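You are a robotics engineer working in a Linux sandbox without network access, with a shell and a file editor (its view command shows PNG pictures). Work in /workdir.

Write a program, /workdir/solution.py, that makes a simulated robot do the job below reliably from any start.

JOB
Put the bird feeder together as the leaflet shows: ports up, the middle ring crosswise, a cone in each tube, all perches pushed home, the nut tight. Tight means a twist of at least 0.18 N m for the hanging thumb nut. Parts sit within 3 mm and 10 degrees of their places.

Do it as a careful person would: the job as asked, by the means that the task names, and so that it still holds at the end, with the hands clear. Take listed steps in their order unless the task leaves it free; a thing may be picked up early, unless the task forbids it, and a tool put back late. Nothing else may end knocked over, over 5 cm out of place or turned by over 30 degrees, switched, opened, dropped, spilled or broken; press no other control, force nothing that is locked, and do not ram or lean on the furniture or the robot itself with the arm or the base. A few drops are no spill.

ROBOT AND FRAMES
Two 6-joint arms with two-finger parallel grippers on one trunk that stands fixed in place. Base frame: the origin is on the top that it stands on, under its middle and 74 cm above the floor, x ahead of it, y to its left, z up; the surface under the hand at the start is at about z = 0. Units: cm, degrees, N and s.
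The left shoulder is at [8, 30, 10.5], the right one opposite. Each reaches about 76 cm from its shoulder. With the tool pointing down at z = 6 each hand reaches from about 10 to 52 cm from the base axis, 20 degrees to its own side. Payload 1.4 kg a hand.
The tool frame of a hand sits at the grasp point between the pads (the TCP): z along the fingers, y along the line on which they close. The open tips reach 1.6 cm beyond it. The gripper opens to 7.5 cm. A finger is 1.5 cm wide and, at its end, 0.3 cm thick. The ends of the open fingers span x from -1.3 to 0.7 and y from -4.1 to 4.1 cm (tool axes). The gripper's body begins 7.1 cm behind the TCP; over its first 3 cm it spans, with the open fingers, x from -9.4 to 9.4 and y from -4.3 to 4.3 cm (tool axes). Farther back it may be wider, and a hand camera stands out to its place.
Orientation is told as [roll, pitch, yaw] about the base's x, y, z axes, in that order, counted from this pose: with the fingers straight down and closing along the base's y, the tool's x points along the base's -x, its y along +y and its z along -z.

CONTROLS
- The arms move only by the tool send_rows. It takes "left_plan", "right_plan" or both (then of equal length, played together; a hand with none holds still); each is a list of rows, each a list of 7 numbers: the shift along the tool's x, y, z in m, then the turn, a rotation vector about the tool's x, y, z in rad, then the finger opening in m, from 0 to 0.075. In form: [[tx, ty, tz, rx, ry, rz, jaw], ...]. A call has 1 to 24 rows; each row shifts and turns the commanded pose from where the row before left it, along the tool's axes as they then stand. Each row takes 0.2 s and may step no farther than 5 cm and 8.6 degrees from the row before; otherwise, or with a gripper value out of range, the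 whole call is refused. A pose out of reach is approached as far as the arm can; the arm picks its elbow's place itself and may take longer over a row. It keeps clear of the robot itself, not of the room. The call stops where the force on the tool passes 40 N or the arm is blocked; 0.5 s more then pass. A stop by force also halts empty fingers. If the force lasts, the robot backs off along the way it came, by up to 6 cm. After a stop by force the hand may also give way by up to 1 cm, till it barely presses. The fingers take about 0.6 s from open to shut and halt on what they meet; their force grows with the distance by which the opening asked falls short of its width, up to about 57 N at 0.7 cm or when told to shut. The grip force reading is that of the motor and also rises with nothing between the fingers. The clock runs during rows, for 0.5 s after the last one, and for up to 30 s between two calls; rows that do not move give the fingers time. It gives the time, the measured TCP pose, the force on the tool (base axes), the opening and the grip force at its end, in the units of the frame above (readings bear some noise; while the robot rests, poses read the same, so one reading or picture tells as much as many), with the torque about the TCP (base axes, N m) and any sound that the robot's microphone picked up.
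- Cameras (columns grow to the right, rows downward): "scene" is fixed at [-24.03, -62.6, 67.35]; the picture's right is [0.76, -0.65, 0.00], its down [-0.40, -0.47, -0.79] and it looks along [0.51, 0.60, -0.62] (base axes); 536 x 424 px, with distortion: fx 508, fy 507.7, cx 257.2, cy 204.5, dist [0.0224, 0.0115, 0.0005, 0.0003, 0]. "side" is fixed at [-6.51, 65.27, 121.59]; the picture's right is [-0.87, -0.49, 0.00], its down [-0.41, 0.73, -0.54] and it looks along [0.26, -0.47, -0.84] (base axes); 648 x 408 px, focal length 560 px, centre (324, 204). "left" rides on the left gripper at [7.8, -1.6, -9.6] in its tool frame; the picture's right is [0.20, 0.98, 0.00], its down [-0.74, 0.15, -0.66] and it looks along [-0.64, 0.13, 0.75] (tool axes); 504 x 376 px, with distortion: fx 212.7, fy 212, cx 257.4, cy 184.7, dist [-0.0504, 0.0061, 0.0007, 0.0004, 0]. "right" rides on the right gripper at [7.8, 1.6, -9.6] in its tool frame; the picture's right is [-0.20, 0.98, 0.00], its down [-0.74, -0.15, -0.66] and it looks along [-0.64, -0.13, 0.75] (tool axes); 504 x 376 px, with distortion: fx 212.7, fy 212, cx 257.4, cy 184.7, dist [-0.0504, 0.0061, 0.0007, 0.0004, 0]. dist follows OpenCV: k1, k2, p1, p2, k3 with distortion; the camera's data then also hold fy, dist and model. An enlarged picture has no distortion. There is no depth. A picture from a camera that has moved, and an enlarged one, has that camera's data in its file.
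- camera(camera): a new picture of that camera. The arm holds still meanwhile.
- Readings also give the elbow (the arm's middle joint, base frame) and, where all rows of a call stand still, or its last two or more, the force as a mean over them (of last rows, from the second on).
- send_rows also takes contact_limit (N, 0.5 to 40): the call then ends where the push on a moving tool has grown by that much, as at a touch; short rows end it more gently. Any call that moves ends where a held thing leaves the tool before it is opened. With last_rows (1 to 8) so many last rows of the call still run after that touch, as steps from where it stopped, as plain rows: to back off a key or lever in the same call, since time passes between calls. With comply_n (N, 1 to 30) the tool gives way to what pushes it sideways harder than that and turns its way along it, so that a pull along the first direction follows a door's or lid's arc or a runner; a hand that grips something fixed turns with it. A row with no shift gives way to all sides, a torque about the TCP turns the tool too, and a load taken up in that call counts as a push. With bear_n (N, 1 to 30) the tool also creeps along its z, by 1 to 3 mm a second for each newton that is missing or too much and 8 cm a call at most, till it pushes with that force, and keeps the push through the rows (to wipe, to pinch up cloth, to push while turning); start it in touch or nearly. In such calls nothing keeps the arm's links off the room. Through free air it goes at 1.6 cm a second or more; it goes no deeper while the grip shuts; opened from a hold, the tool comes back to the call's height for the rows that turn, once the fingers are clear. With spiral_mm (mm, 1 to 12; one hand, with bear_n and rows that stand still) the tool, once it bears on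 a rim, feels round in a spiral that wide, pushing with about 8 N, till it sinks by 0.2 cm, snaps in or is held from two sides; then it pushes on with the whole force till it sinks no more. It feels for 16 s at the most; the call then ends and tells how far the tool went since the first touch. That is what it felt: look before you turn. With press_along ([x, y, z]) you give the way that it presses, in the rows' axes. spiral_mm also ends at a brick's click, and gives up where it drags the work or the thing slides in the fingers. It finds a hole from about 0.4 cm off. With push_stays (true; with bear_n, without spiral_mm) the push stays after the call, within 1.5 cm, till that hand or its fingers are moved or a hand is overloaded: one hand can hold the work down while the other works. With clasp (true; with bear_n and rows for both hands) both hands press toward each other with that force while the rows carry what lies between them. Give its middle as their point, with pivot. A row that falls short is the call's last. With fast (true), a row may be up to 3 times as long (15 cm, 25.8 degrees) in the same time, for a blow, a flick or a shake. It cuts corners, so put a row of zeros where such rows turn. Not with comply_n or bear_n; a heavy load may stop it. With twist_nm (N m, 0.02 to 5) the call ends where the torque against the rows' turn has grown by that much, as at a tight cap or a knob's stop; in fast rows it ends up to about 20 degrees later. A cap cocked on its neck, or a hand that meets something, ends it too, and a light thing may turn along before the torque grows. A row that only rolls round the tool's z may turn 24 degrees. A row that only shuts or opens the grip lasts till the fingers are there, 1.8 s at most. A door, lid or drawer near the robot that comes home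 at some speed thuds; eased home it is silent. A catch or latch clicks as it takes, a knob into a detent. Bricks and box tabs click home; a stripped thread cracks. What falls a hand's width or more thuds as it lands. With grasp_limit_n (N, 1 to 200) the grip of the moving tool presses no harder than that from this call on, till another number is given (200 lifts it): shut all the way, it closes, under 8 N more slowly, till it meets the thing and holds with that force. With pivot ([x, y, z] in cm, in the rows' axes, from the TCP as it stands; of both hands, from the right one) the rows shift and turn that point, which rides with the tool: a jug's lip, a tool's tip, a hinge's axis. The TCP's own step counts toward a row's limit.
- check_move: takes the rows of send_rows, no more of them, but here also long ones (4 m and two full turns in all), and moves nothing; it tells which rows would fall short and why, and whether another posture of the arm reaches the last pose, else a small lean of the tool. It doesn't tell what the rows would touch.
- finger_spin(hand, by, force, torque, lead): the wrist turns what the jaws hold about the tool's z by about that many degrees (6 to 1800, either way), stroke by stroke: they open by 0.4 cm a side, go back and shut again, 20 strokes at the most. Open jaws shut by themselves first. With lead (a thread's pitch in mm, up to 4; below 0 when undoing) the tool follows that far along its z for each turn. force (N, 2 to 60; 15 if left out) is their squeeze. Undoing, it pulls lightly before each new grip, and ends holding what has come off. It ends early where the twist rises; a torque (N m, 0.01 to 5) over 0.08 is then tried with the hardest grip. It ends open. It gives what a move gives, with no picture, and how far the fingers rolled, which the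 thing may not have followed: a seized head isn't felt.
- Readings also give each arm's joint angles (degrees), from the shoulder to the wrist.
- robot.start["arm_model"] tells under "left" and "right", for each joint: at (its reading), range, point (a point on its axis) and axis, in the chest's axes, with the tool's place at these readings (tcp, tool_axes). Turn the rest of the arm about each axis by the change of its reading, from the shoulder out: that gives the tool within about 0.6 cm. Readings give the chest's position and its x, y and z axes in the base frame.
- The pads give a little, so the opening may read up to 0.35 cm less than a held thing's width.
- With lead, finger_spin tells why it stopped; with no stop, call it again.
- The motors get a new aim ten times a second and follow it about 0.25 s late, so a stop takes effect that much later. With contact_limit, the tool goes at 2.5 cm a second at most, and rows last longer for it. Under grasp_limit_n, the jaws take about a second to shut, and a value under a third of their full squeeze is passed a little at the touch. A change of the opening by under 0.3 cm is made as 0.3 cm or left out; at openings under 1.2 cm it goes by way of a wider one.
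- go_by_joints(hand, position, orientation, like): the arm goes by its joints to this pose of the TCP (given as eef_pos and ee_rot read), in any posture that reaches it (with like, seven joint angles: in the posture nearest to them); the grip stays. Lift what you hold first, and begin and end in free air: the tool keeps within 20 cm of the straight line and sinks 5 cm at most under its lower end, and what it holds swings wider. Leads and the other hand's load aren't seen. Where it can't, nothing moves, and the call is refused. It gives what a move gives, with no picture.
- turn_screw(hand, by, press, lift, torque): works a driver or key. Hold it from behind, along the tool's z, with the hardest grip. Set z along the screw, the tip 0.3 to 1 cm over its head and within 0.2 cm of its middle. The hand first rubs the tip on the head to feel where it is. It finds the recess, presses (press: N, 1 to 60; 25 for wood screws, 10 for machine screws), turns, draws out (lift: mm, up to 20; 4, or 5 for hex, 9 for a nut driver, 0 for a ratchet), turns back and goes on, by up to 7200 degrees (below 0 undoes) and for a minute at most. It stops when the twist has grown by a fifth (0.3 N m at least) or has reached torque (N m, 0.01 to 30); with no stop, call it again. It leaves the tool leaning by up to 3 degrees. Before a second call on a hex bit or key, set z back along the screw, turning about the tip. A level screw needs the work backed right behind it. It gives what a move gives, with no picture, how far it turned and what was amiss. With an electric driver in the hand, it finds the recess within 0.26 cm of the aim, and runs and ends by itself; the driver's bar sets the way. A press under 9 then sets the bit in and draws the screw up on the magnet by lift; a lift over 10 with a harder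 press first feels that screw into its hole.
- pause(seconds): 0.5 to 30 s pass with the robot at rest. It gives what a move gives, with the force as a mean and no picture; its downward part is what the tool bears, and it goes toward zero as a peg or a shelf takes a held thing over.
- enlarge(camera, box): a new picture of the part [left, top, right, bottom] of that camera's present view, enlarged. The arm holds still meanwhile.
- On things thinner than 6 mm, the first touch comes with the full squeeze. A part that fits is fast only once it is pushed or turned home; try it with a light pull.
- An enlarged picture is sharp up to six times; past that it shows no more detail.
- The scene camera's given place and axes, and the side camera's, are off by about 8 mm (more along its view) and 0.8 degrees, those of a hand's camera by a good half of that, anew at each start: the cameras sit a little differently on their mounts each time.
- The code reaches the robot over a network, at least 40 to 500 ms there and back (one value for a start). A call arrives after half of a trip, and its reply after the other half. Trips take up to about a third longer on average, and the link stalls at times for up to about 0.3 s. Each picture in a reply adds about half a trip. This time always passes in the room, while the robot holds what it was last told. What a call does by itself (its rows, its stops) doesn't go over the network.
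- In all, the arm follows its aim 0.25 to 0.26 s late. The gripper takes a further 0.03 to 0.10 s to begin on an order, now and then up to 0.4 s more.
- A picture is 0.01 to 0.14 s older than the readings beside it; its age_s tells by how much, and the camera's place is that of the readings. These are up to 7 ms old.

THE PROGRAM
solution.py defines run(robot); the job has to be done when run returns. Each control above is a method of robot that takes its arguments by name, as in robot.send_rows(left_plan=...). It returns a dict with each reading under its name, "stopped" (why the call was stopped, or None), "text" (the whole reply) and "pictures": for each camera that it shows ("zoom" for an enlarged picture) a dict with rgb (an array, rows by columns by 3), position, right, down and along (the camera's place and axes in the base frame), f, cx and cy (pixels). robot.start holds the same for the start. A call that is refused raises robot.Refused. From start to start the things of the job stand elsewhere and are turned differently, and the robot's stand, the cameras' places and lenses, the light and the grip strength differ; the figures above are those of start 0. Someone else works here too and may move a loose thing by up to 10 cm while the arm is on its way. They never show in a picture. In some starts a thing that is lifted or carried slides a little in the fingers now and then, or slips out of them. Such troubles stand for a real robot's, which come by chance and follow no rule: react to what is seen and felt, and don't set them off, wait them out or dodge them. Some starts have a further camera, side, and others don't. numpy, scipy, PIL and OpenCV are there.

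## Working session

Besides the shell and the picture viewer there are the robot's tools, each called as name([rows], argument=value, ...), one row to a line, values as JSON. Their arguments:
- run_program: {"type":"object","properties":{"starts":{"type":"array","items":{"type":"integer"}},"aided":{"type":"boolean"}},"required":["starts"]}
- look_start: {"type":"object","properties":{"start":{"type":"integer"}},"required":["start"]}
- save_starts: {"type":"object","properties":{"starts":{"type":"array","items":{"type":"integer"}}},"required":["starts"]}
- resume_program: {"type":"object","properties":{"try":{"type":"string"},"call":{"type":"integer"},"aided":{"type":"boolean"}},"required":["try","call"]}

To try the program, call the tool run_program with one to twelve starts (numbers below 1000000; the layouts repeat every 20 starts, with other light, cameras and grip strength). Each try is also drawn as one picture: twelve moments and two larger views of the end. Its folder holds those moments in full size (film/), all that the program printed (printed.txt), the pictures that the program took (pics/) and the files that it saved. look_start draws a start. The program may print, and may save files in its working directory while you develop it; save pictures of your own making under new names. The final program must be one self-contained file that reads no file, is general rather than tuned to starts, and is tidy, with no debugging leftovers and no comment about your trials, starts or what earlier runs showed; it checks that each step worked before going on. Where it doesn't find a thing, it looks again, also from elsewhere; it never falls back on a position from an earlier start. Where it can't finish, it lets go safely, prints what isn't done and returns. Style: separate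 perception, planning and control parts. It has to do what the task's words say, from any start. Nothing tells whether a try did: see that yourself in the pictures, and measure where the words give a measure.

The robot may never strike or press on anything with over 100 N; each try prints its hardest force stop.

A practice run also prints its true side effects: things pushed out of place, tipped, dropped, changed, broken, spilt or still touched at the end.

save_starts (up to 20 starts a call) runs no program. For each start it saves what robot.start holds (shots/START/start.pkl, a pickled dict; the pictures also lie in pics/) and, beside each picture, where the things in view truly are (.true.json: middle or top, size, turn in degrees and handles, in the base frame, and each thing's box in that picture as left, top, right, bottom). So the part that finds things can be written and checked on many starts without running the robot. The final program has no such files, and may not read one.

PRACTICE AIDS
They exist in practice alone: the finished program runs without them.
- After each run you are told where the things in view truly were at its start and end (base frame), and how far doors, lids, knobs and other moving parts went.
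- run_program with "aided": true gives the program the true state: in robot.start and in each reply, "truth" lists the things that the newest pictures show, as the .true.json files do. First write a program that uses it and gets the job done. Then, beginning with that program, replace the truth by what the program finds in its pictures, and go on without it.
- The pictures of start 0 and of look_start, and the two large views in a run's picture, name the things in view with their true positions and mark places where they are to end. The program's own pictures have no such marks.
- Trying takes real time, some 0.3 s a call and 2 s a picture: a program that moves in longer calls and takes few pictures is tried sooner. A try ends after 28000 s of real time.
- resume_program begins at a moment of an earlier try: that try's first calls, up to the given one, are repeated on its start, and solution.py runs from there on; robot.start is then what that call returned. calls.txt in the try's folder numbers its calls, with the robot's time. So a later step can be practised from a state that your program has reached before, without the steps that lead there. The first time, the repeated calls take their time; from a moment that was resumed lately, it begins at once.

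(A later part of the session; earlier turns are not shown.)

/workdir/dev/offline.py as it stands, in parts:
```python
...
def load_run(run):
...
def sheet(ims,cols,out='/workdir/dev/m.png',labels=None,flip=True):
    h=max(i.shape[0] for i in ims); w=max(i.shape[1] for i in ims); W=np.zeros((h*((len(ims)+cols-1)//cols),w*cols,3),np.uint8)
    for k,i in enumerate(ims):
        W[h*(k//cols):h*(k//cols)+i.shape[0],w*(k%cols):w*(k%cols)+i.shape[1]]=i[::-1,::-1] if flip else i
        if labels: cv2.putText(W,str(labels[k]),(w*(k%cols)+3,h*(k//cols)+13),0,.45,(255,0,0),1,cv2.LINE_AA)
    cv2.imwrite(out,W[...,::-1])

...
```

run_program(starts=[520,521,527,11,512,557,18,14,516,513,522,550], aided=true)

```text
start 520: the program ran to its end; ended at 74 s after 80 calls; force stops 0; side effects: none; picture: runs/047_start520/film.png
truly, at the start (base frame, cm): bird feeder base middle [31.0, -3.0, 12.4], turned -90.0 degrees; port ring middle [44.1, 35.0, 1.9], turned -90.0 degrees; yellow seed cone middle [44.1, 17.4, 1.7], turned -90.0 degrees; clear seed tube middle [44.1, 24.8, 2.3], turned -90.0 degrees; wooden perch middle [30.4, -27.3, 2.0], turned -90.0 degrees; wooden perch middle [30.4, -39.7, 2.0], turned -90.0 degrees; port ring middle [34.1, 35.0, 1.9], turned -90.0 degrees; yellow seed cone middle [34.1, 17.4, 1.7], turned -90.0 degrees; clear seed tube middle [34.1, 24.8, 2.3], turned -90.0 degrees; wooden perch middle [25.4, -27.3, 2.0], turned -90.0 degrees; wooden perch middle [25.4, -39.7, 2.0], turned -90.0 degrees; port ring middle [24.1, 35.0, 1.9], turned -90.0 degrees; yellow seed cone middle [24.1, 17.4, 1.7], turned -90.0 degrees; clear seed tube middle [24.1, 24.8, 2.3], turned -90.0 degrees; wooden perch middle [20.4, -27.3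, 2.0], turned -90.0 degrees; wooden perch middle [20.4, -39.7, 2.0], turned -90.0 degrees
truly, at the end (base frame, cm): bird feeder base middle [31.0, -3.0, 12.4], turned -90.0 degrees; port ring middle [44.1, 35.0, 1.9], turned -90.0 degrees; yellow seed cone middle [44.1, 17.4, 1.7], turned -90.0 degrees; clear seed tube middle [44.1, 24.8, 2.3], turned -90.0 degrees; wooden perch middle [30.4, -27.3, 2.0], turned -90.0 degrees; wooden perch middle [30.4, -39.7, 2.0], turned -90.0 degrees; port ring middle [34.1, 35.0, 1.9], turned -90.0 degrees; yellow seed cone middle [34.1, 17.4, 1.7], turned -90.0 degrees; clear seed tube middle [34.1, 24.8, 2.3], turned -90.0 degrees; wooden perch middle [25.4, -27.3, 2.0], turned -90.0 degrees; wooden perch middle [25.4, -39.7, 2.0], turned -90.0 degrees; port ring middle [24.1, 35.0, 1.9], turned -90.0 degrees; yellow seed cone middle [24.1, 17.4, 1.7], turned -90.0 degrees; clear seed tube middle [24.1, 24.8, 2.3], turned -90.0 degrees; wooden perch middle [20.4, -27.3, 2.0], turned -90.0 degrees; wooden perch middle [20.4, -39.7, 2.0], turned -90.0 degrees
== call 80 trouble t=73 real 104
!! 20 the base is nowhere to be seen
!! 40 the base is nowhere to be seen
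!! 60 the base is nowhere to be seen
!! 80 the base is nowhere to be seen
 line 2346, in spot_base
    raise Trouble("the base is nowhere to be seen")
<run_path>.Trouble: the base is nowhere to be seen

real 104 cpu 5 calls 80 pics 48

start 521: the program ran to its end; ended at 26 s after 22 calls; force stops 0; side effects: none; picture: runs/047_start521/film.png
truly, at the start (base frame, cm): bird feeder base middle [31.0, -8.0, 12.4], turned -90.0 degrees; port ring middle [43.2, 30.2, 1.9], turned -92.0 degrees; yellow seed cone middle [42.7, 12.6, 1.7], turned -92.0 degrees; clear seed tube middle [42.9, 20.0, 2.3], turned -92.0 degrees; wooden perch middle [32.8, -36.6, 2.0], turned -96.0 degrees; wooden perch middle [31.5, -48.9, 2.0], turned -96.0 degrees; port ring middle [33.2, 30.5, 1.9], turned -92.0 degrees; yellow seed cone middle [32.7, 12.9, 1.7], turned -92.0 degrees; clear seed tube middle [32.9, 20.3, 2.3], turned -92.0 degrees; wooden perch middle [27.8, -36.1, 2.0], turned -96.0 degrees; wooden perch middle [26.5, -48.4, 2.0], turned -96.0 degrees; port ring middle [23.2, 30.8, 1.9], turned -92.0 degrees; yellow seed cone middle [22.7, 13.2, 1.7], turned -92.0 degrees; clear seed tube middle [22.9, 20.6, 2.3], turned -92.0 degrees; wooden perch middle [22.8, -35.6, 2.0], turned -96.0 degrees; wooden perch middle [21.6, -47.9, 2.0], turned -96.0 degrees
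truly, at the end (base frame, cm): bird feeder base middle [31.0, -8.0, 12.4], turned -90.0 degrees; port ring middle [43.2, 30.2, 1.9], turned -92.0 degrees; yellow seed cone middle [42.7, 12.6, 1.7], turned -92.0 degrees; clear seed tube middle [42.9, 20.0, 2.3], turned -92.0 degrees; wooden perch middle [32.8, -36.6, 2.0], turned -96.0 degrees; wooden perch middle [31.5, -48.9, 2.0], turned -96.0 degrees; port ring middle [33.2, 30.5, 1.9], turned -92.0 degrees; yellow seed cone middle [32.7, 12.9, 1.7], turned -92.0 degrees; clear seed tube middle [32.9, 20.3, 2.3], turned -92.0 degrees; wooden perch middle [27.8, -36.1, 2.0], turned -96.0 degrees; wooden perch middle [26.5, -48.4, 2.0], turned -96.0 degrees; port ring middle [23.2, 30.8, 1.9], turned -92.0 degrees; yellow seed cone middle [22.7, 13.2, 1.7], turned -92.0 degrees; clear seed tube middle [22.9, 20.6, 2.3], turned -92.0 degrees; wooden perch middle [22.8, -35.6, 2.0], turned -96.0 degrees; wooden perch middle [21.6, -47.9, 2.0], turned -96.0 degrees
  option: option[0])
                    ~~~^^^^^^^^^^^^^^^^^^^^^^^^^^^^^^^^^^^^^^^
ValueError: max() iterable argument is empty

real 39 cpu 7 calls 22 pics 12

start 527: the program ran to its end; ended at 18 s after 15 calls; force stops 0; side effects: none; picture: runs/047_start527/film.png
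truly, at the start (base frame, cm): bird feeder base middle [31.0, -3.0, 12.4], turned -90.0 degrees; port ring middle [44.5, 34.7, 1.9], turned -90.0 degrees; yellow seed cone middle [44.5, 17.1, 1.7], turned -90.0 degrees; clear seed tube middle [44.5, 24.5, 2.3], turned -90.0 degrees; wooden perch middle [31.6, -27.3, 2.0], turned -90.0 degrees; wooden perch middle [31.6, -39.7, 2.0], turned -90.0 degrees; port ring middle [34.5, 34.7, 1.9], turned -90.0 degrees; yellow seed cone middle [34.5, 17.1, 1.7], turned -90.0 degrees; clear seed tube middle [34.5, 24.5, 2.3], turned -90.0 degrees; wooden perch middle [26.6, -27.3, 2.0], turned -90.0 degrees; wooden perch middle [26.6, -39.7, 2.0], turned -90.0 degrees; port ring middle [24.5, 34.7, 1.9], turned -90.0 degrees; yellow seed cone middle [24.5, 17.1, 1.7], turned -90.0 degrees; clear seed tube middle [24.5, 24.5, 2.3], turned -90.0 degrees; wooden perch middle [21.6, -27.3, 2.0], turned -90.0 degrees; wooden perch middle [21.6, -39.7, 2.0], turned -90.0 degrees
truly, at the end (base frame, cm): bird feeder base middle [31.0, -3.0, 12.4], turned -90.0 degrees; port ring middle [44.5, 34.7, 1.9], turned -90.0 degrees; yellow seed cone middle [44.5, 17.1, 1.7], turned -90.0 degrees; clear seed tube middle [44.5, 24.5, 2.3], turned -90.0 degrees; wooden perch middle [31.6, -27.3, 2.0], turned -90.0 degrees; wooden perch middle [31.6, -39.7, 2.0], turned -90.0 degrees; port ring middle [34.5, 34.7, 1.9], turned -90.0 degrees; yellow seed cone middle [34.5, 17.1, 1.7], turned -90.0 degrees; clear seed tube middle [34.5, 24.5, 2.3], turned -90.0 degrees; wooden perch middle [26.6, -27.3, 2.0], turned -90.0 degrees; wooden perch middle [26.6, -39.7, 2.0], turned -90.0 degrees; port ring middle [24.5, 34.7, 1.9], turned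 -90.0 degrees; yellow seed cone middle [24.5, 17.1, 1.7], turned -90.0 degrees; clear seed tube middle [24.5, 24.5, 2.3], turned -90.0 degrees; wooden perch middle [21.6, -27.3, 2.0], turned -90.0 degrees; wooden perch middle [21.6, -39.7, 2.0], turned -90.0 degrees
 a option: option[0])
                    ~~~^^^^^^^^^^^^^^^^^^^^^^^^^^^^^^^^^^^^^^^
ValueError: max() iterable argument is empty

real 29 cpu 7 calls 15 pics 8

start 11: the program ran to its end; ended at 29 s after 22 calls; force stops 0; side effects: none; picture: runs/047_start11/film.png
truly, at the start (base frame, cm): bird feeder base middle [31.0, -8.0, 12.4], turned -90.0 degrees; port ring middle [44.1, 30.6, 1.9], turned -90.0 degrees; yellow seed cone middle [44.0, 13.0, 1.7], turned -90.0 degrees; clear seed tube middle [44.1, 20.4, 2.3], turned -90.0 degrees; wooden perch middle [29.4, -36.2, 2.0], turned -83.0 degrees; wooden perch middle [30.9, -48.5, 2.0], turned -83.0 degrees; port ring middle [34.1, 30.7, 1.9], turned -90.0 degrees; yellow seed cone middle [34.0, 13.1, 1.7], turned -90.0 degrees; clear seed tube middle [34.1, 20.5, 2.3], turned -90.0 degrees; wooden perch middle [24.4, -36.8, 2.0], turned -83.0 degrees; wooden perch middle [26.0, -49.1, 2.0], turned -83.0 degrees; port ring middle [24.1, 30.7, 1.9], turned -90.0 degrees; yellow seed cone middle [24.0, 13.1, 1.7], turned -90.0 degrees; clear seed tube middle [24.1, 20.5, 2.3], turned -90.0 degrees; wooden perch middle [19.4, -37.4, 2.0], turned -83.0 degrees; wooden perch middle [21.0, -49.7, 2.0], turned -83.0 degrees
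truly, at the end (base frame, cm): bird feeder base middle [31.0, -8.0, 12.4], turned -90.0 degrees; port ring middle [44.1, 30.6, 1.9], turned -90.0 degrees; yellow seed cone middle [44.0, 13.0, 1.7], turned -90.0 degrees; clear seed tube middle [44.1, 20.4, 2.3], turned -90.0 degrees; wooden perch middle [29.4, -36.2, 2.0], turned -83.0 degrees; wooden perch middle [30.9, -48.5, 2.0], turned -83.0 degrees; port ring middle [34.1, 30.7, 1.9], turned -90.0 degrees; yellow seed cone middle [34.0, 13.1, 1.7], turned -90.0 degrees; clear seed tube middle [34.1, 20.5, 2.3], turned -90.0 degrees; wooden perch middle [24.4, -36.8, 2.0], turned -83.0 degrees; wooden perch middle [26.0, -49.1, 2.0], turned -83.0 degrees; port ring middle [24.1, 30.7, 1.9], turned -90.0 degrees; yellow seed cone middle [24.0, 13.1, 1.7], turned -90.0 degrees; clear seed tube middle [24.1, 20.5, 2.3], turned -90.0 degrees; wooden perch middle [19.4, -37.4, 2.0], turned -83.0 degrees; wooden perch middle [21.0, -49.7, 2.0], turned -83.0 degrees
  option: option[0])
                    ~~~^^^^^^^^^^^^^^^^^^^^^^^^^^^^^^^^^^^^^^^
ValueError: max() iterable argument is empty

real 42 cpu 7 calls 22 pics 10

start 512: the program ran to its end; ended at 18 s after 15 calls; force stops 0; side effects: none; picture: runs/047_start512/film.png
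truly, at the start (base frame, cm): bird feeder base middle [31.0, -8.0, 12.4], turned -90.0 degrees; port ring middle [42.7, 30.7, 1.9], turned -91.0 degrees; yellow seed cone middle [42.5, 13.1, 1.7], turned -91.0 degrees; clear seed tube middle [42.6, 20.5, 2.3], turned -91.0 degrees; wooden perch middle [31.6, -32.3, 2.0], turned -90.0 degrees; wooden perch middle [31.6, -44.7, 2.0], turned -90.0 degrees; port ring middle [32.7, 30.8, 1.9], turned -91.0 degrees; yellow seed cone middle [32.5, 13.2, 1.7], turned -91.0 degrees; clear seed tube middle [32.6, 20.6, 2.3], turned -91.0 degrees; wooden perch middle [26.6, -32.3, 2.0], turned -90.0 degrees; wooden perch middle [26.6, -44.7, 2.0], turned -90.0 degrees; port ring middle [22.7, 31.0, 1.9], turned -91.0 degrees; yellow seed cone middle [22.5, 13.4, 1.7], turned -91.0 degrees; clear seed tube middle [22.6, 20.8, 2.3], turned -91.0 degrees; wooden perch middle [21.6, -32.3, 2.0], turned -90.0 degrees; wooden perch middle [21.6, -44.7, 2.0], turned -90.0 degrees
truly, at the end (base frame, cm): bird feeder base middle [31.0, -8.0, 12.4], turned -90.0 degrees; port ring middle [42.7, 30.7, 1.9], turned -91.0 degrees; yellow seed cone middle [42.5, 13.1, 1.7], turned -91.0 degrees; clear seed tube middle [42.6, 20.5, 2.3], turned -91.0 degrees; wooden perch middle [31.6, -32.3, 2.0], turned -90.0 degrees; wooden perch middle [31.6, -44.7, 2.0], turned -90.0 degrees; port ring middle [32.7, 30.8, 1.9], turned -91.0 degrees; yellow seed cone middle [32.5, 13.2, 1.7], turned -91.0 degrees; clear seed tube middle [32.6, 20.6, 2.3], turned -91.0 degrees; wooden perch middle [26.6, -32.3, 2.0], turned -90.0 degrees; wooden perch middle [26.6, -44.7, 2.0], turned -90.0 degrees; port ring middle [22.7, 31.0, 1.9], turned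 -91.0 degrees; yellow seed cone middle [22.5, 13.4, 1.7], turned -91.0 degrees; clear seed tube middle [22.6, 20.8, 2.3], turned -91.0 degrees; wooden perch middle [21.6, -32.3, 2.0], turned -90.0 degrees; wooden perch middle [21.6, -44.7, 2.0], turned -90.0 degrees
 a option: option[0])
                    ~~~^^^^^^^^^^^^^^^^^^^^^^^^^^^^^^^^^^^^^^^
ValueError: max() iterable argument is empty

real 29 cpu 7 calls 15 pics 8

start 557: the program ran to its end; ended at 25 s after 22 calls; force stops 0; side effects: none; picture: runs/047_start557/film.png
truly, at the start (base frame, cm): bird feeder base middle [31.0, -8.0, 12.4], turned -90.0 degrees; port ring middle [42.4, 30.8, 1.9], turned -89.0 degrees; yellow seed cone middle [42.8, 13.2, 1.7], turned -89.0 degrees; clear seed tube middle [42.7, 20.6, 2.3], turned -89.0 degrees; wooden perch middle [32.9, -36.8, 2.0], turned -89.0 degrees; wooden perch middle [33.2, -49.2, 2.0], turned -89.0 degrees; port ring middle [32.5, 30.6, 1.9], turned -89.0 degrees; yellow seed cone middle [32.8, 13.0, 1.7], turned -89.0 degrees; clear seed tube middle [32.7, 20.4, 2.3], turned -89.0 degrees; wooden perch middle [27.9, -37.0, 2.0], turned -89.0 degrees; wooden perch middle [28.2, -49.4, 2.0], turned -89.0 degrees; port ring middle [22.5, 30.4, 1.9], turned -89.0 degrees; yellow seed cone middle [22.8, 12.8, 1.7], turned -89.0 degrees; clear seed tube middle [22.7, 20.2, 2.3], turned -89.0 degrees; wooden perch middle [22.9, -37.1, 2.0], turned -89.0 degrees; wooden perch middle [23.2, -49.5, 2.0], turned -89.0 degrees
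truly, at the end (base frame, cm): bird feeder base middle [31.0, -8.0, 12.4], turned -90.0 degrees; port ring middle [42.4, 30.8, 1.9], turned -89.0 degrees; yellow seed cone middle [42.8, 13.2, 1.7], turned -89.0 degrees; clear seed tube middle [42.7, 20.6, 2.3], turned -89.0 degrees; wooden perch middle [32.9, -36.8, 2.0], turned -89.0 degrees; wooden perch middle [33.2, -49.2, 2.0], turned -89.0 degrees; port ring middle [32.5, 30.6, 1.9], turned -89.0 degrees; yellow seed cone middle [32.8, 13.0, 1.7], turned -89.0 degrees; clear seed tube middle [32.7, 20.4, 2.3], turned -89.0 degrees; wooden perch middle [27.9, -37.0, 2.0], turned -89.0 degrees; wooden perch middle [28.2, -49.4, 2.0], turned -89.0 degrees; port ring middle [22.5, 30.4, 1.9], turned -89.0 degrees; yellow seed cone middle [22.8, 12.8, 1.7], turned -89.0 degrees; clear seed tube middle [22.7, 20.2, 2.3], turned -89.0 degrees; wooden perch middle [22.9, -37.1, 2.0], turned -89.0 degrees; wooden perch middle [23.2, -49.5, 2.0], turned -89.0 degrees
  option: option[0])
                    ~~~^^^^^^^^^^^^^^^^^^^^^^^^^^^^^^^^^^^^^^^
ValueError: max() iterable argument is empty

real 37 cpu 7 calls 22 pics 10

start 18: the program ran to its end; ended at 23 s after 22 calls; force stops 0; side effects: none; picture: runs/047_start18/film.png
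truly, at the start (base frame, cm): bird feeder base middle [26.0, -3.0, 12.4], turned -90.0 degrees; port ring middle [39.5, 34.7, 1.9], turned -90.0 degrees; yellow seed cone middle [39.5, 17.1, 1.7], turned -90.0 degrees; clear seed tube middle [39.5, 24.5, 2.3], turned -90.0 degrees; wooden perch middle [26.6, -27.3, 2.0], turned -90.0 degrees; wooden perch middle [26.6, -39.7, 2.0], turned -90.0 degrees; port ring middle [29.5, 34.7, 1.9], turned -90.0 degrees; yellow seed cone middle [29.5, 17.1, 1.7], turned -90.0 degrees; clear seed tube middle [29.5, 24.5, 2.3], turned -90.0 degrees; wooden perch middle [21.6, -27.3, 2.0], turned -90.0 degrees; wooden perch middle [21.6, -39.7, 2.0], turned -90.0 degrees; port ring middle [19.5, 34.7, 1.9], turned -90.0 degrees; yellow seed cone middle [19.5, 17.1, 1.7], turned -90.0 degrees; clear seed tube middle [19.5, 24.5, 2.3], turned -90.0 degrees; wooden perch middle [16.6, -27.3, 2.0], turned -90.0 degrees; wooden perch middle [16.6, -39.7, 2.0], turned -90.0 degrees
truly, at the end (base frame, cm): bird feeder base middle [26.0, -3.0, 12.4], turned -90.0 degrees; port ring middle [39.5, 34.7, 1.9], turned -90.0 degrees; yellow seed cone middle [39.5, 17.1, 1.7], turned -90.0 degrees; clear seed tube middle [39.5, 24.5, 2.3], turned -90.0 degrees; wooden perch middle [26.6, -27.3, 2.0], turned -90.0 degrees; wooden perch middle [26.6, -39.7, 2.0], turned -90.0 degrees; port ring middle [29.5, 34.7, 1.9], turned -90.0 degrees; yellow seed cone middle [29.5, 17.1, 1.7], turned -90.0 degrees; clear seed tube middle [29.5, 24.5, 2.3], turned -90.0 degrees; wooden perch middle [21.6, -27.3, 2.0], turned -90.0 degrees; wooden perch middle [21.6, -39.7, 2.0], turned -90.0 degrees; port ring middle [19.5, 34.7, 1.9], turned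 -90.0 degrees; yellow seed cone middle [19.5, 17.1, 1.7], turned -90.0 degrees; clear seed tube middle [19.5, 24.5, 2.3], turned -90.0 degrees; wooden perch middle [16.6, -27.3, 2.0], turned -90.0 degrees; wooden perch middle [16.6, -39.7, 2.0], turned -90.0 degrees
  option: option[0])
                    ~~~^^^^^^^^^^^^^^^^^^^^^^^^^^^^^^^^^^^^^^^
ValueError: max() iterable argument is empty

real 40 cpu 8 calls 22 pics 12

start 14: the program ran to its end; ended at 14 s after 16 calls; force stops 0; side effects: none; picture: runs/047_start14/film.png
truly, at the start (base frame, cm): bird feeder base middle [26.0, -3.0, 12.4], turned -90.0 degrees; port ring middle [39.5, 34.7, 1.9], turned -90.0 degrees; yellow seed cone middle [39.5, 17.1, 1.7], turned -90.0 degrees; clear seed tube middle [39.5, 24.5, 2.3], turned -90.0 degrees; wooden perch middle [26.9, -30.6, 2.0], turned -90.0 degrees; wooden perch middle [26.9, -43.0, 2.0], turned -90.0 degrees; port ring middle [29.5, 34.7, 1.9], turned -90.0 degrees; yellow seed cone middle [29.5, 17.1, 1.7], turned -90.0 degrees; clear seed tube middle [29.5, 24.5, 2.3], turned -90.0 degrees; wooden perch middle [21.9, -30.6, 2.0], turned -90.0 degrees; wooden perch middle [21.9, -43.0, 2.0], turned -90.0 degrees; port ring middle [19.5, 34.7, 1.9], turned -90.0 degrees; yellow seed cone middle [19.5, 17.1, 1.7], turned -90.0 degrees; clear seed tube middle [19.5, 24.5, 2.3], turned -90.0 degrees; wooden perch middle [16.9, -30.6, 2.0], turned -90.0 degrees; wooden perch middle [16.9, -43.0, 2.0], turned -90.0 degrees
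truly, at the end (base frame, cm): bird feeder base middle [26.0, -3.0, 12.4], turned -90.0 degrees; port ring middle [39.5, 34.7, 1.9], turned -90.0 degrees; yellow seed cone middle [39.5, 17.1, 1.7], turned -90.0 degrees; clear seed tube middle [39.5, 24.5, 2.3], turned -90.0 degrees; wooden perch middle [26.9, -30.6, 2.0], turned -90.0 degrees; wooden perch middle [26.9, -43.0, 2.0], turned -90.0 degrees; port ring middle [29.5, 34.7, 1.9], turned -90.0 degrees; yellow seed cone middle [29.5, 17.1, 1.7], turned -90.0 degrees; clear seed tube middle [29.5, 24.5, 2.3], turned -90.0 degrees; wooden perch middle [21.9, -30.6, 2.0], turned -90.0 degrees; wooden perch middle [21.9, -43.0, 2.0], turned -90.0 degrees; port ring middle [19.5, 34.7, 1.9], turned -90.0 degrees; yellow seed cone middle [19.5, 17.1, 1.7], turned -90.0 degrees; clear seed tube middle [19.5, 24.5, 2.3], turned -90.0 degrees; wooden perch middle [16.9, -30.6, 2.0], turned -90.0 degrees; wooden perch middle [16.9, -43.0, 2.0], turned -90.0 degrees
  option: option[0])
                    ~~~^^^^^^^^^^^^^^^^^^^^^^^^^^^^^^^^^^^^^^^
ValueError: max() iterable argument is empty

real 31 cpu 8 calls 16 pics 10

start 516: the program ran to its end; ended at 109 s after 80 calls; force stops 0; side effects: none; picture: runs/047_start516/film.png
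truly, at the start (base frame, cm): bird feeder base middle [31.0, -3.0, 12.4], turned -90.0 degrees; port ring middle [44.5, 34.7, 1.9], turned -90.0 degrees; yellow seed cone middle [44.5, 17.1, 1.7], turned -90.0 degrees; clear seed tube middle [44.5, 24.5, 2.3], turned -90.0 degrees; wooden perch middle [31.6, -27.3, 2.0], turned -90.0 degrees; wooden perch middle [31.6, -39.7, 2.0], turned -90.0 degrees; port ring middle [34.5, 34.7, 1.9], turned -90.0 degrees; yellow seed cone middle [34.5, 17.1, 1.7], turned -90.0 degrees; clear seed tube middle [34.5, 24.5, 2.3], turned -90.0 degrees; wooden perch middle [26.6, -27.3, 2.0], turned -90.0 degrees; wooden perch middle [26.6, -39.7, 2.0], turned -90.0 degrees; port ring middle [24.5, 34.7, 1.9], turned -90.0 degrees; yellow seed cone middle [24.5, 17.1, 1.7], turned -90.0 degrees; clear seed tube middle [24.5, 24.5, 2.3], turned -90.0 degrees; wooden perch middle [21.6, -27.3, 2.0], turned -90.0 degrees; wooden perch middle [21.6, -39.7, 2.0], turned -90.0 degrees
truly, at the end (base frame, cm): bird feeder base middle [31.0, -3.0, 12.4], turned -90.0 degrees; port ring middle [44.5, 34.7, 1.9], turned -90.0 degrees; yellow seed cone middle [44.5, 17.1, 1.7], turned -90.0 degrees; clear seed tube middle [44.5, 24.5, 2.3], turned -90.0 degrees; wooden perch middle [31.6, -27.3, 2.0], turned -90.0 degrees; wooden perch middle [31.6, -39.7, 2.0], turned -90.0 degrees; port ring middle [34.5, 34.7, 1.9], turned -90.0 degrees; yellow seed cone middle [34.5, 17.1, 1.7], turned -90.0 degrees; clear seed tube middle [34.5, 24.5, 2.3], turned -90.0 degrees; wooden perch middle [26.6, -27.3, 2.0], turned -90.0 degrees; wooden perch middle [26.6, -39.7, 2.0], turned -90.0 degrees; port ring middle [24.5, 34.7, 1.9], turned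 -90.0 degrees; yellow seed cone middle [24.5, 17.1, 1.7], turned -90.0 degrees; clear seed tube middle [24.5, 24.5, 2.3], turned -90.0 degrees; wooden perch middle [21.6, -27.3, 2.0], turned -90.0 degrees; wooden perch middle [21.6, -39.7, 2.0], turned -90.0 degrees
== call 80 trouble t=106 real 133
!! 20 the base is nowhere to be seen
!! 40 the base is nowhere to be seen
!! 60 the base is nowhere to be seen
!! 80 the base is nowhere to be seen
 line 2346, in spot_base
    raise Trouble("the base is nowhere to be seen")
<run_path>.Trouble: the base is nowhere to be seen

real 133 cpu 5 calls 80 pics 48

start 513: the program ran to its end; ended at 2052 s after 1487 calls; force stops 0; side effects: none; picture: runs/047_start513/film.png
truly, at the start (base frame, cm): bird feeder base middle [31.0, 22.0, 12.4], turned -90.0 degrees; port ring middle [42.7, 59.7, 1.9], turned -91.0 degrees; yellow seed cone middle [42.6, 42.1, 1.7], turned -91.0 degrees; clear seed tube middle [42.6, 49.5, 2.3], turned -91.0 degrees; wooden perch middle [31.0, -4.8, 2.0], turned -93.0 degrees; wooden perch middle [30.4, -17.2, 2.0], turned -93.0 degrees; port ring middle [32.7, 59.8, 1.9], turned -91.0 degrees; yellow seed cone middle [32.6, 42.2, 1.7], turned -91.0 degrees; clear seed tube middle [32.6, 49.6, 2.3], turned -91.0 degrees; wooden perch middle [26.0, -4.6, 2.0], turned -93.0 degrees; wooden perch middle [25.4, -16.9, 2.0], turned -93.0 degrees; port ring middle [22.7, 59.9, 1.9], turned -91.0 degrees; yellow seed cone middle [22.6, 42.3, 1.7], turned -91.0 degrees; clear seed tube middle [22.6, 49.7, 2.3], turned -91.0 degrees; wooden perch middle [21.0, -4.3, 2.0], turned -93.0 degrees; wooden perch middle [20.4, -16.7, 2.0], turned -93.0 degrees
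truly, at the end (base frame, cm): bird feeder base middle [31.0, 22.0, 12.4], turned -90.0 degrees; port ring middle [42.7, 59.7, 1.9], turned -91.0 degrees; yellow seed cone middle [45.4, 33.1, 1.3], turned 18.0 degrees; clear seed tube middle [42.6, 49.5, 2.3], turned -91.0 degrees; wooden perch middle [31.0, -5.0, 2.0], turned -93.0 degrees; wooden perch middle [30.4, -17.4, 2.0], turned -93.0 degrees; port ring middle [32.7, 59.8, 1.9], turned -91.0 degrees; yellow seed cone middle [32.6, 42.2, 1.7], turned -91.0 degrees; clear seed tube middle [32.6, 49.6, 2.3], turned -91.0 degrees; wooden perch middle [25.0, 21.8, 2.9], turned 1.0 degrees; wooden perch middle [25.4, -17.1, 2.0], turned -93.0 degrees; port ring middle [31.0, 22.0, 3.5], turned -179.0 degrees; yellow seed cone middle [22.6, 42.3, 1.7], turned -91.0 degrees; clear seed tube middle [22.6, 49.7, 2.3], turned -91.0 degrees; wooden perch middle [21.0, -4.5, 2.0], turned -93.0 degrees; wooden perch middle [37.1, 22.1, 2.8], turned -179.0 degrees
== call 1471 trouble t=2017 real 3008
!! 1471 UNFOUND
 71 UNFOUND
== call 1471 trouble t=2017 real 3008
RESULT ring:988:FAIL 483
cone:220:0 nut:409:0 washer:616:0 ring:988:FAIL
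real 3037 cpu 669 calls 1487 pics 500

start 522: the program ran to its end; ended at 2377 s after 1478 calls; force stops 0; side effects: none; picture: runs/047_start522/film.png
truly, at the start (base frame, cm): bird feeder base middle [26.0, -8.0, 12.4], turned -90.0 degrees; port ring middle [38.4, 31.2, 1.9], turned -88.0 degrees; yellow seed cone middle [38.9, 13.6, 1.7], turned -88.0 degrees; clear seed tube middle [38.7, 21.0, 2.3], turned -88.0 degrees; wooden perch middle [26.6, -32.3, 2.0], turned -90.0 degrees; wooden perch middle [26.6, -44.7, 2.0], turned -90.0 degrees; port ring middle [28.4, 31.0, 1.9], turned -88.0 degrees; yellow seed cone middle [28.9, 13.4, 1.7], turned -88.0 degrees; clear seed tube middle [28.7, 20.8, 2.3], turned -88.0 degrees; wooden perch middle [21.6, -32.3, 2.0], turned -90.0 degrees; wooden perch middle [21.6, -44.7, 2.0], turned -90.0 degrees; port ring middle [18.4, 30.7, 1.9], turned -88.0 degrees; yellow seed cone middle [18.9, 13.1, 1.7], turned -88.0 degrees; clear seed tube middle [18.7, 20.5, 2.3], turned -88.0 degrees; wooden perch middle [16.6, -32.3, 2.0], turned -90.0 degrees; wooden perch middle [16.6, -44.7, 2.0], turned -90.0 degrees
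truly, at the end (base frame, cm): bird feeder base middle [26.0, -8.0, 12.4], turned -90.0 degrees; port ring middle [38.4, 31.2, 1.9], turned -88.0 degrees; yellow seed cone middle [38.9, 13.6, 1.7], turned -88.0 degrees; clear seed tube middle [38.7, 21.0, 2.3], turned -88.0 degrees; wooden perch middle [26.6, -32.3, 2.0], turned -90.0 degrees; wooden perch middle [26.6, -44.7, 2.0], turned -90.0 degrees; port ring middle [28.4, 31.0, 1.9], turned -88.0 degrees; yellow seed cone middle [28.9, 13.4, 1.7], turned -88.0 degrees; clear seed tube middle [26.1, -7.8, 4.5], turned -161.0 degrees; wooden perch middle [21.6, -32.3, 2.0], turned -90.0 degrees; wooden perch middle [21.6, -44.7, 2.0], turned -90.0 degrees; port ring middle [18.4, 30.7, 1.9], turned -88.0 degrees; yellow seed cone middle [18.9, 13.1, 1.7], turned -88.0 degrees; clear seed tube middle [18.7, 20.5, 2.3], turned -88.0 degrees; wooden perch middle [16.6, -32.3, 2.0], turned -90.0 degrees; wooden perch middle [16.6, -44.7, 2.0], turned -90.0 degrees
== call 1459 trouble t=2355 real 3525
!! 512 the tube isn't where it was
!! 838 the tube isn't where it was
!! 1232 the tube isn't where it was
!! 1459 the tube isn't where it was
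 9 the tube isn't where it was
== call 1459 trouble t=2355 real 3525
RESULT tube:378:FAIL 1081
washer:203:0 tube:378:FAIL
real 3543 cpu 1072 calls 1478 pics 511

start 550: the program ran to its end; ended at 20 s after 19 calls; force stops 0; side effects: none; picture: runs/047_start550/film.png
truly, at the start (base frame, cm): bird feeder base middle [26.0, -3.0, 12.4], turned -90.0 degrees; port ring middle [39.5, 34.7, 1.9], turned -90.0 degrees; yellow seed cone middle [39.5, 17.1, 1.7], turned -90.0 degrees; clear seed tube middle [39.5, 24.5, 2.3], turned -90.0 degrees; wooden perch middle [26.6, -27.3, 2.0], turned -90.0 degrees; wooden perch middle [26.6, -39.7, 2.0], turned -90.0 degrees; port ring middle [29.5, 34.7, 1.9], turned -90.0 degrees; yellow seed cone middle [29.5, 17.1, 1.7], turned -90.0 degrees; clear seed tube middle [29.5, 24.5, 2.3], turned -90.0 degrees; wooden perch middle [21.6, -27.3, 2.0], turned -90.0 degrees; wooden perch middle [21.6, -39.7, 2.0], turned -90.0 degrees; port ring middle [19.5, 34.7, 1.9], turned -90.0 degrees; yellow seed cone middle [19.5, 17.1, 1.7], turned -90.0 degrees; clear seed tube middle [19.5, 24.5, 2.3], turned -90.0 degrees; wooden perch middle [16.6, -27.3, 2.0], turned -90.0 degrees; wooden perch middle [16.6, -39.7, 2.0], turned -90.0 degrees
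truly, at the end (base frame, cm): bird feeder base middle [26.0, -3.0, 12.4], turned -90.0 degrees; port ring middle [39.5, 34.7, 1.9], turned -90.0 degrees; yellow seed cone middle [39.5, 17.1, 1.7], turned -90.0 degrees; clear seed tube middle [39.5, 24.5, 2.3], turned -90.0 degrees; wooden perch middle [26.6, -27.3, 2.0], turned -90.0 degrees; wooden perch middle [26.6, -39.7, 2.0], turned -90.0 degrees; port ring middle [29.5, 34.7, 1.9], turned -90.0 degrees; yellow seed cone middle [29.5, 17.1, 1.7], turned -90.0 degrees; clear seed tube middle [29.5, 24.5, 2.3], turned -90.0 degrees; wooden perch middle [21.6, -27.3, 2.0], turned -90.0 degrees; wooden perch middle [21.6, -39.7, 2.0], turned -90.0 degrees; port ring middle [19.5, 34.7, 1.9], turned -90.0 degrees; yellow seed cone middle [19.5, 17.1, 1.7], turned -90.0 degrees; clear seed tube middle [19.5, 24.5, 2.3], turned -90.0 degrees; wooden perch middle [16.6, -27.3, 2.0], turned -90.0 degrees; wooden perch middle [16.6, -39.7, 2.0], turned -90.0 degrees
  option: option[0])
                    ~~~^^^^^^^^^^^^^^^^^^^^^^^^^^^^^^^^^^^^^^^
ValueError: max() iterable argument is empty

real 37 cpu 9 calls 19 pics 11
```

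```bash
cd /workdir; for s in 520 516 521 527 11 550 14; do echo "== $s"; grep -E "^dish|align" runs/047_start$s/dev.txt | head -16 | cut -c1-50 | paste - - - - ; done; cd dev; cat > t164.py <<'E'
from offline import *
ims=[];lab=[]
for s in('520','516'):
    L=load_run('/workdir/runs/047_start'+s); V=L['views']
    for v in V[3:9]: ims.append(v.rgb if v.h=='fixed' else v.rgb); lab.append('%s %s %d'%(s,v.h,v.call))
sheet([cv2.resize(i,None,fx=.75,fy=.75) for i in ims],3,labels=lab,flip=False)
E
python3 t164.py
```

```text
== 520
dish 3 0.37 [44.75 36.    0.  ]	dish 1 0.38 [44.25 36.5   0.  ]	dish 1 0.34 [44.75 35.    0.  ]	dish 1 0.0 [ 26.   -43.25   0.  ]
dish 3 0.41 [31.   -7.25  0.  ]	dish 1 0.38 [44.  36.5  0. ]	dish 1 0.36 [45.25 34.    0.  ]	dish 1 0.54 [30.25 -7.25  0.  ]
dish 3 0.34 [45.  34.5  0. ]	dish 1 0.38 [44.25 36.5   0.  ]	dish 1 0.33 [45.   33.25  0.  ]	dish 1 0.47 [27.25 -7.25  0.  ]
dish 3 0.36 [44.75 36.    0.  ]	dish 1 0.38 [44.  36.5  0. ]	dish 1 0.34 [39.75 35.5   0.  ]	dish 1 0.0 [ 33.5  -43.25   0.  ]
== 516
dish 3 0.37 [43.25 35.75  0.  ]	dish 1 0.32 [30.25 35.75  0.  ]	dish 1 0.37 [43.25 35.75  0.  ]	dish 1 0.0 [ 52.   -10.75   0.  ]
dish 3 0.49 [33.25 -3.5   0.  ]	dish 1 0.32 [30.   35.75  0.  ]	dish 1 0.5 [33.5  -0.25  0.  ]	dish 1 0.61 [32.5 -5.   0. ]
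dish 3 0.33 [30.  -1.5  0. ]	dish 1 0.31 [30.25 35.75  0.  ]	dish 1 0.32 [43.75 34.75  0.  ]	dish 1 0.24 [25.25 -5.5   0.  ]
dish 3 0.37 [43.25 35.75  0.  ]	dish 1 0.32 [30.25 35.75  0.  ]	dish 1 0.38 [44.   35.75  0.  ]	dish 1 0.0 [ 52.   -10.75   0.  ]
== 521
dish 3 0.34 [44. 31.  0.]	dish 1 0.31 [44.25 35.25  0.  ]	dish 1 0.35 [41.75 31.    0.  ]	dish 1 0.01 [ 27.25 -38.75   0.  ]
dish 3 0.34 [43.75 30.75  0.  ]	dish 1 0.3 [34.  35.5  0. ]	dish 1 0.35 [42.  29.5  0. ]	dish 1 0.48 [ 29.75 -10.     0.  ]
dish 3 0.35 [ 31.25 -11.5    0.  ]	dish 1 0.31 [23.25 35.5   0.  ]	dish 1 0.33 [41.75 29.25  0.  ]	dish 1 0.72 [ 31.75 -11.75   0.  ]
   align scene 0.16 [0.   6.25 0.  ]			
== 527
dish 3 0.41 [44.25 35.5   0.  ]	dish 1 0.35 [29.  36.5  0. ]	dish 1 0.37 [44.25 34.    0.  ]	dish 1 0.02 [ 33.75 -12.     0.  ]
dish 3 0.44 [35.   -3.75  0.  ]	dish 1 0.35 [25.5  36.75  0.  ]	dish 1 0.39 [44.75 34.75  0.  ]	dish 1 0.76 [35.5 -3.5  0. ]
   align scene 0.12 [-6.5  1.5  0. ]			
== 11
dish 3 0.37 [43.5  30.75  0.  ]	dish 1 0.25 [22.25 31.    0.  ]	dish 1 0.39 [43.5 30.5  0. ]	dish 1 0.05 [ 31.   -13.25   0.  ]
dish 3 0.49 [ 32.25 -10.     0.  ]	dish 1 0.25 [22.25 31.    0.  ]	dish 1 0.38 [44.25 30.25  0.  ]	dish 1 0.68 [ 31.25 -10.     0.  ]
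   align scene 0.14 [-3.75  7.5   0.  ]			
== 550
dish 3 0.48 [25.    2.25  0.  ]	dish 1 0.48 [25.    2.25  0.  ]	dish 1 0.35 [37.5 34.5  0. ]	dish 1 0.01 [49.25 -9.75  0.  ]
dish 3 0.41 [25.    2.25  0.  ]	dish 1 0.43 [25.    2.25  0.  ]	dish 1 0.31 [37.75 34.75  0.  ]	dish 1 0.04 [27. -6.  0.]
dish 3 0.6 [23.   -0.75  0.  ]	   align scene 0.19 [3.5  0.25 0.  ]		
== 14
dish 3 0.36 [39.75 35.5   0.  ]	dish 1 0.35 [39.75 36.75  0.  ]	dish 1 0.34 [37.75 34.25  0.  ]	dish 1 0.01 [ 50.  -13.5   0. ]
dish 3 0.36 [34.   36.25  0.  ]	dish 1 0.35 [39.75 36.5   0.  ]	dish 1 0.31 [37.5  34.25  0.  ]	dish 1 0.1 [27.5 -6.   0. ]
dish 3 0.5 [23.5 -3.5  0. ]	dish 1 0.35 [39.75 36.5   0.  ]	dish 1 0.51 [23. -2.  0.]	dish 1 0.79 [23.5 -3.   0. ]
   align scene 0.1 [-7.    2.25  0.  ]			
```

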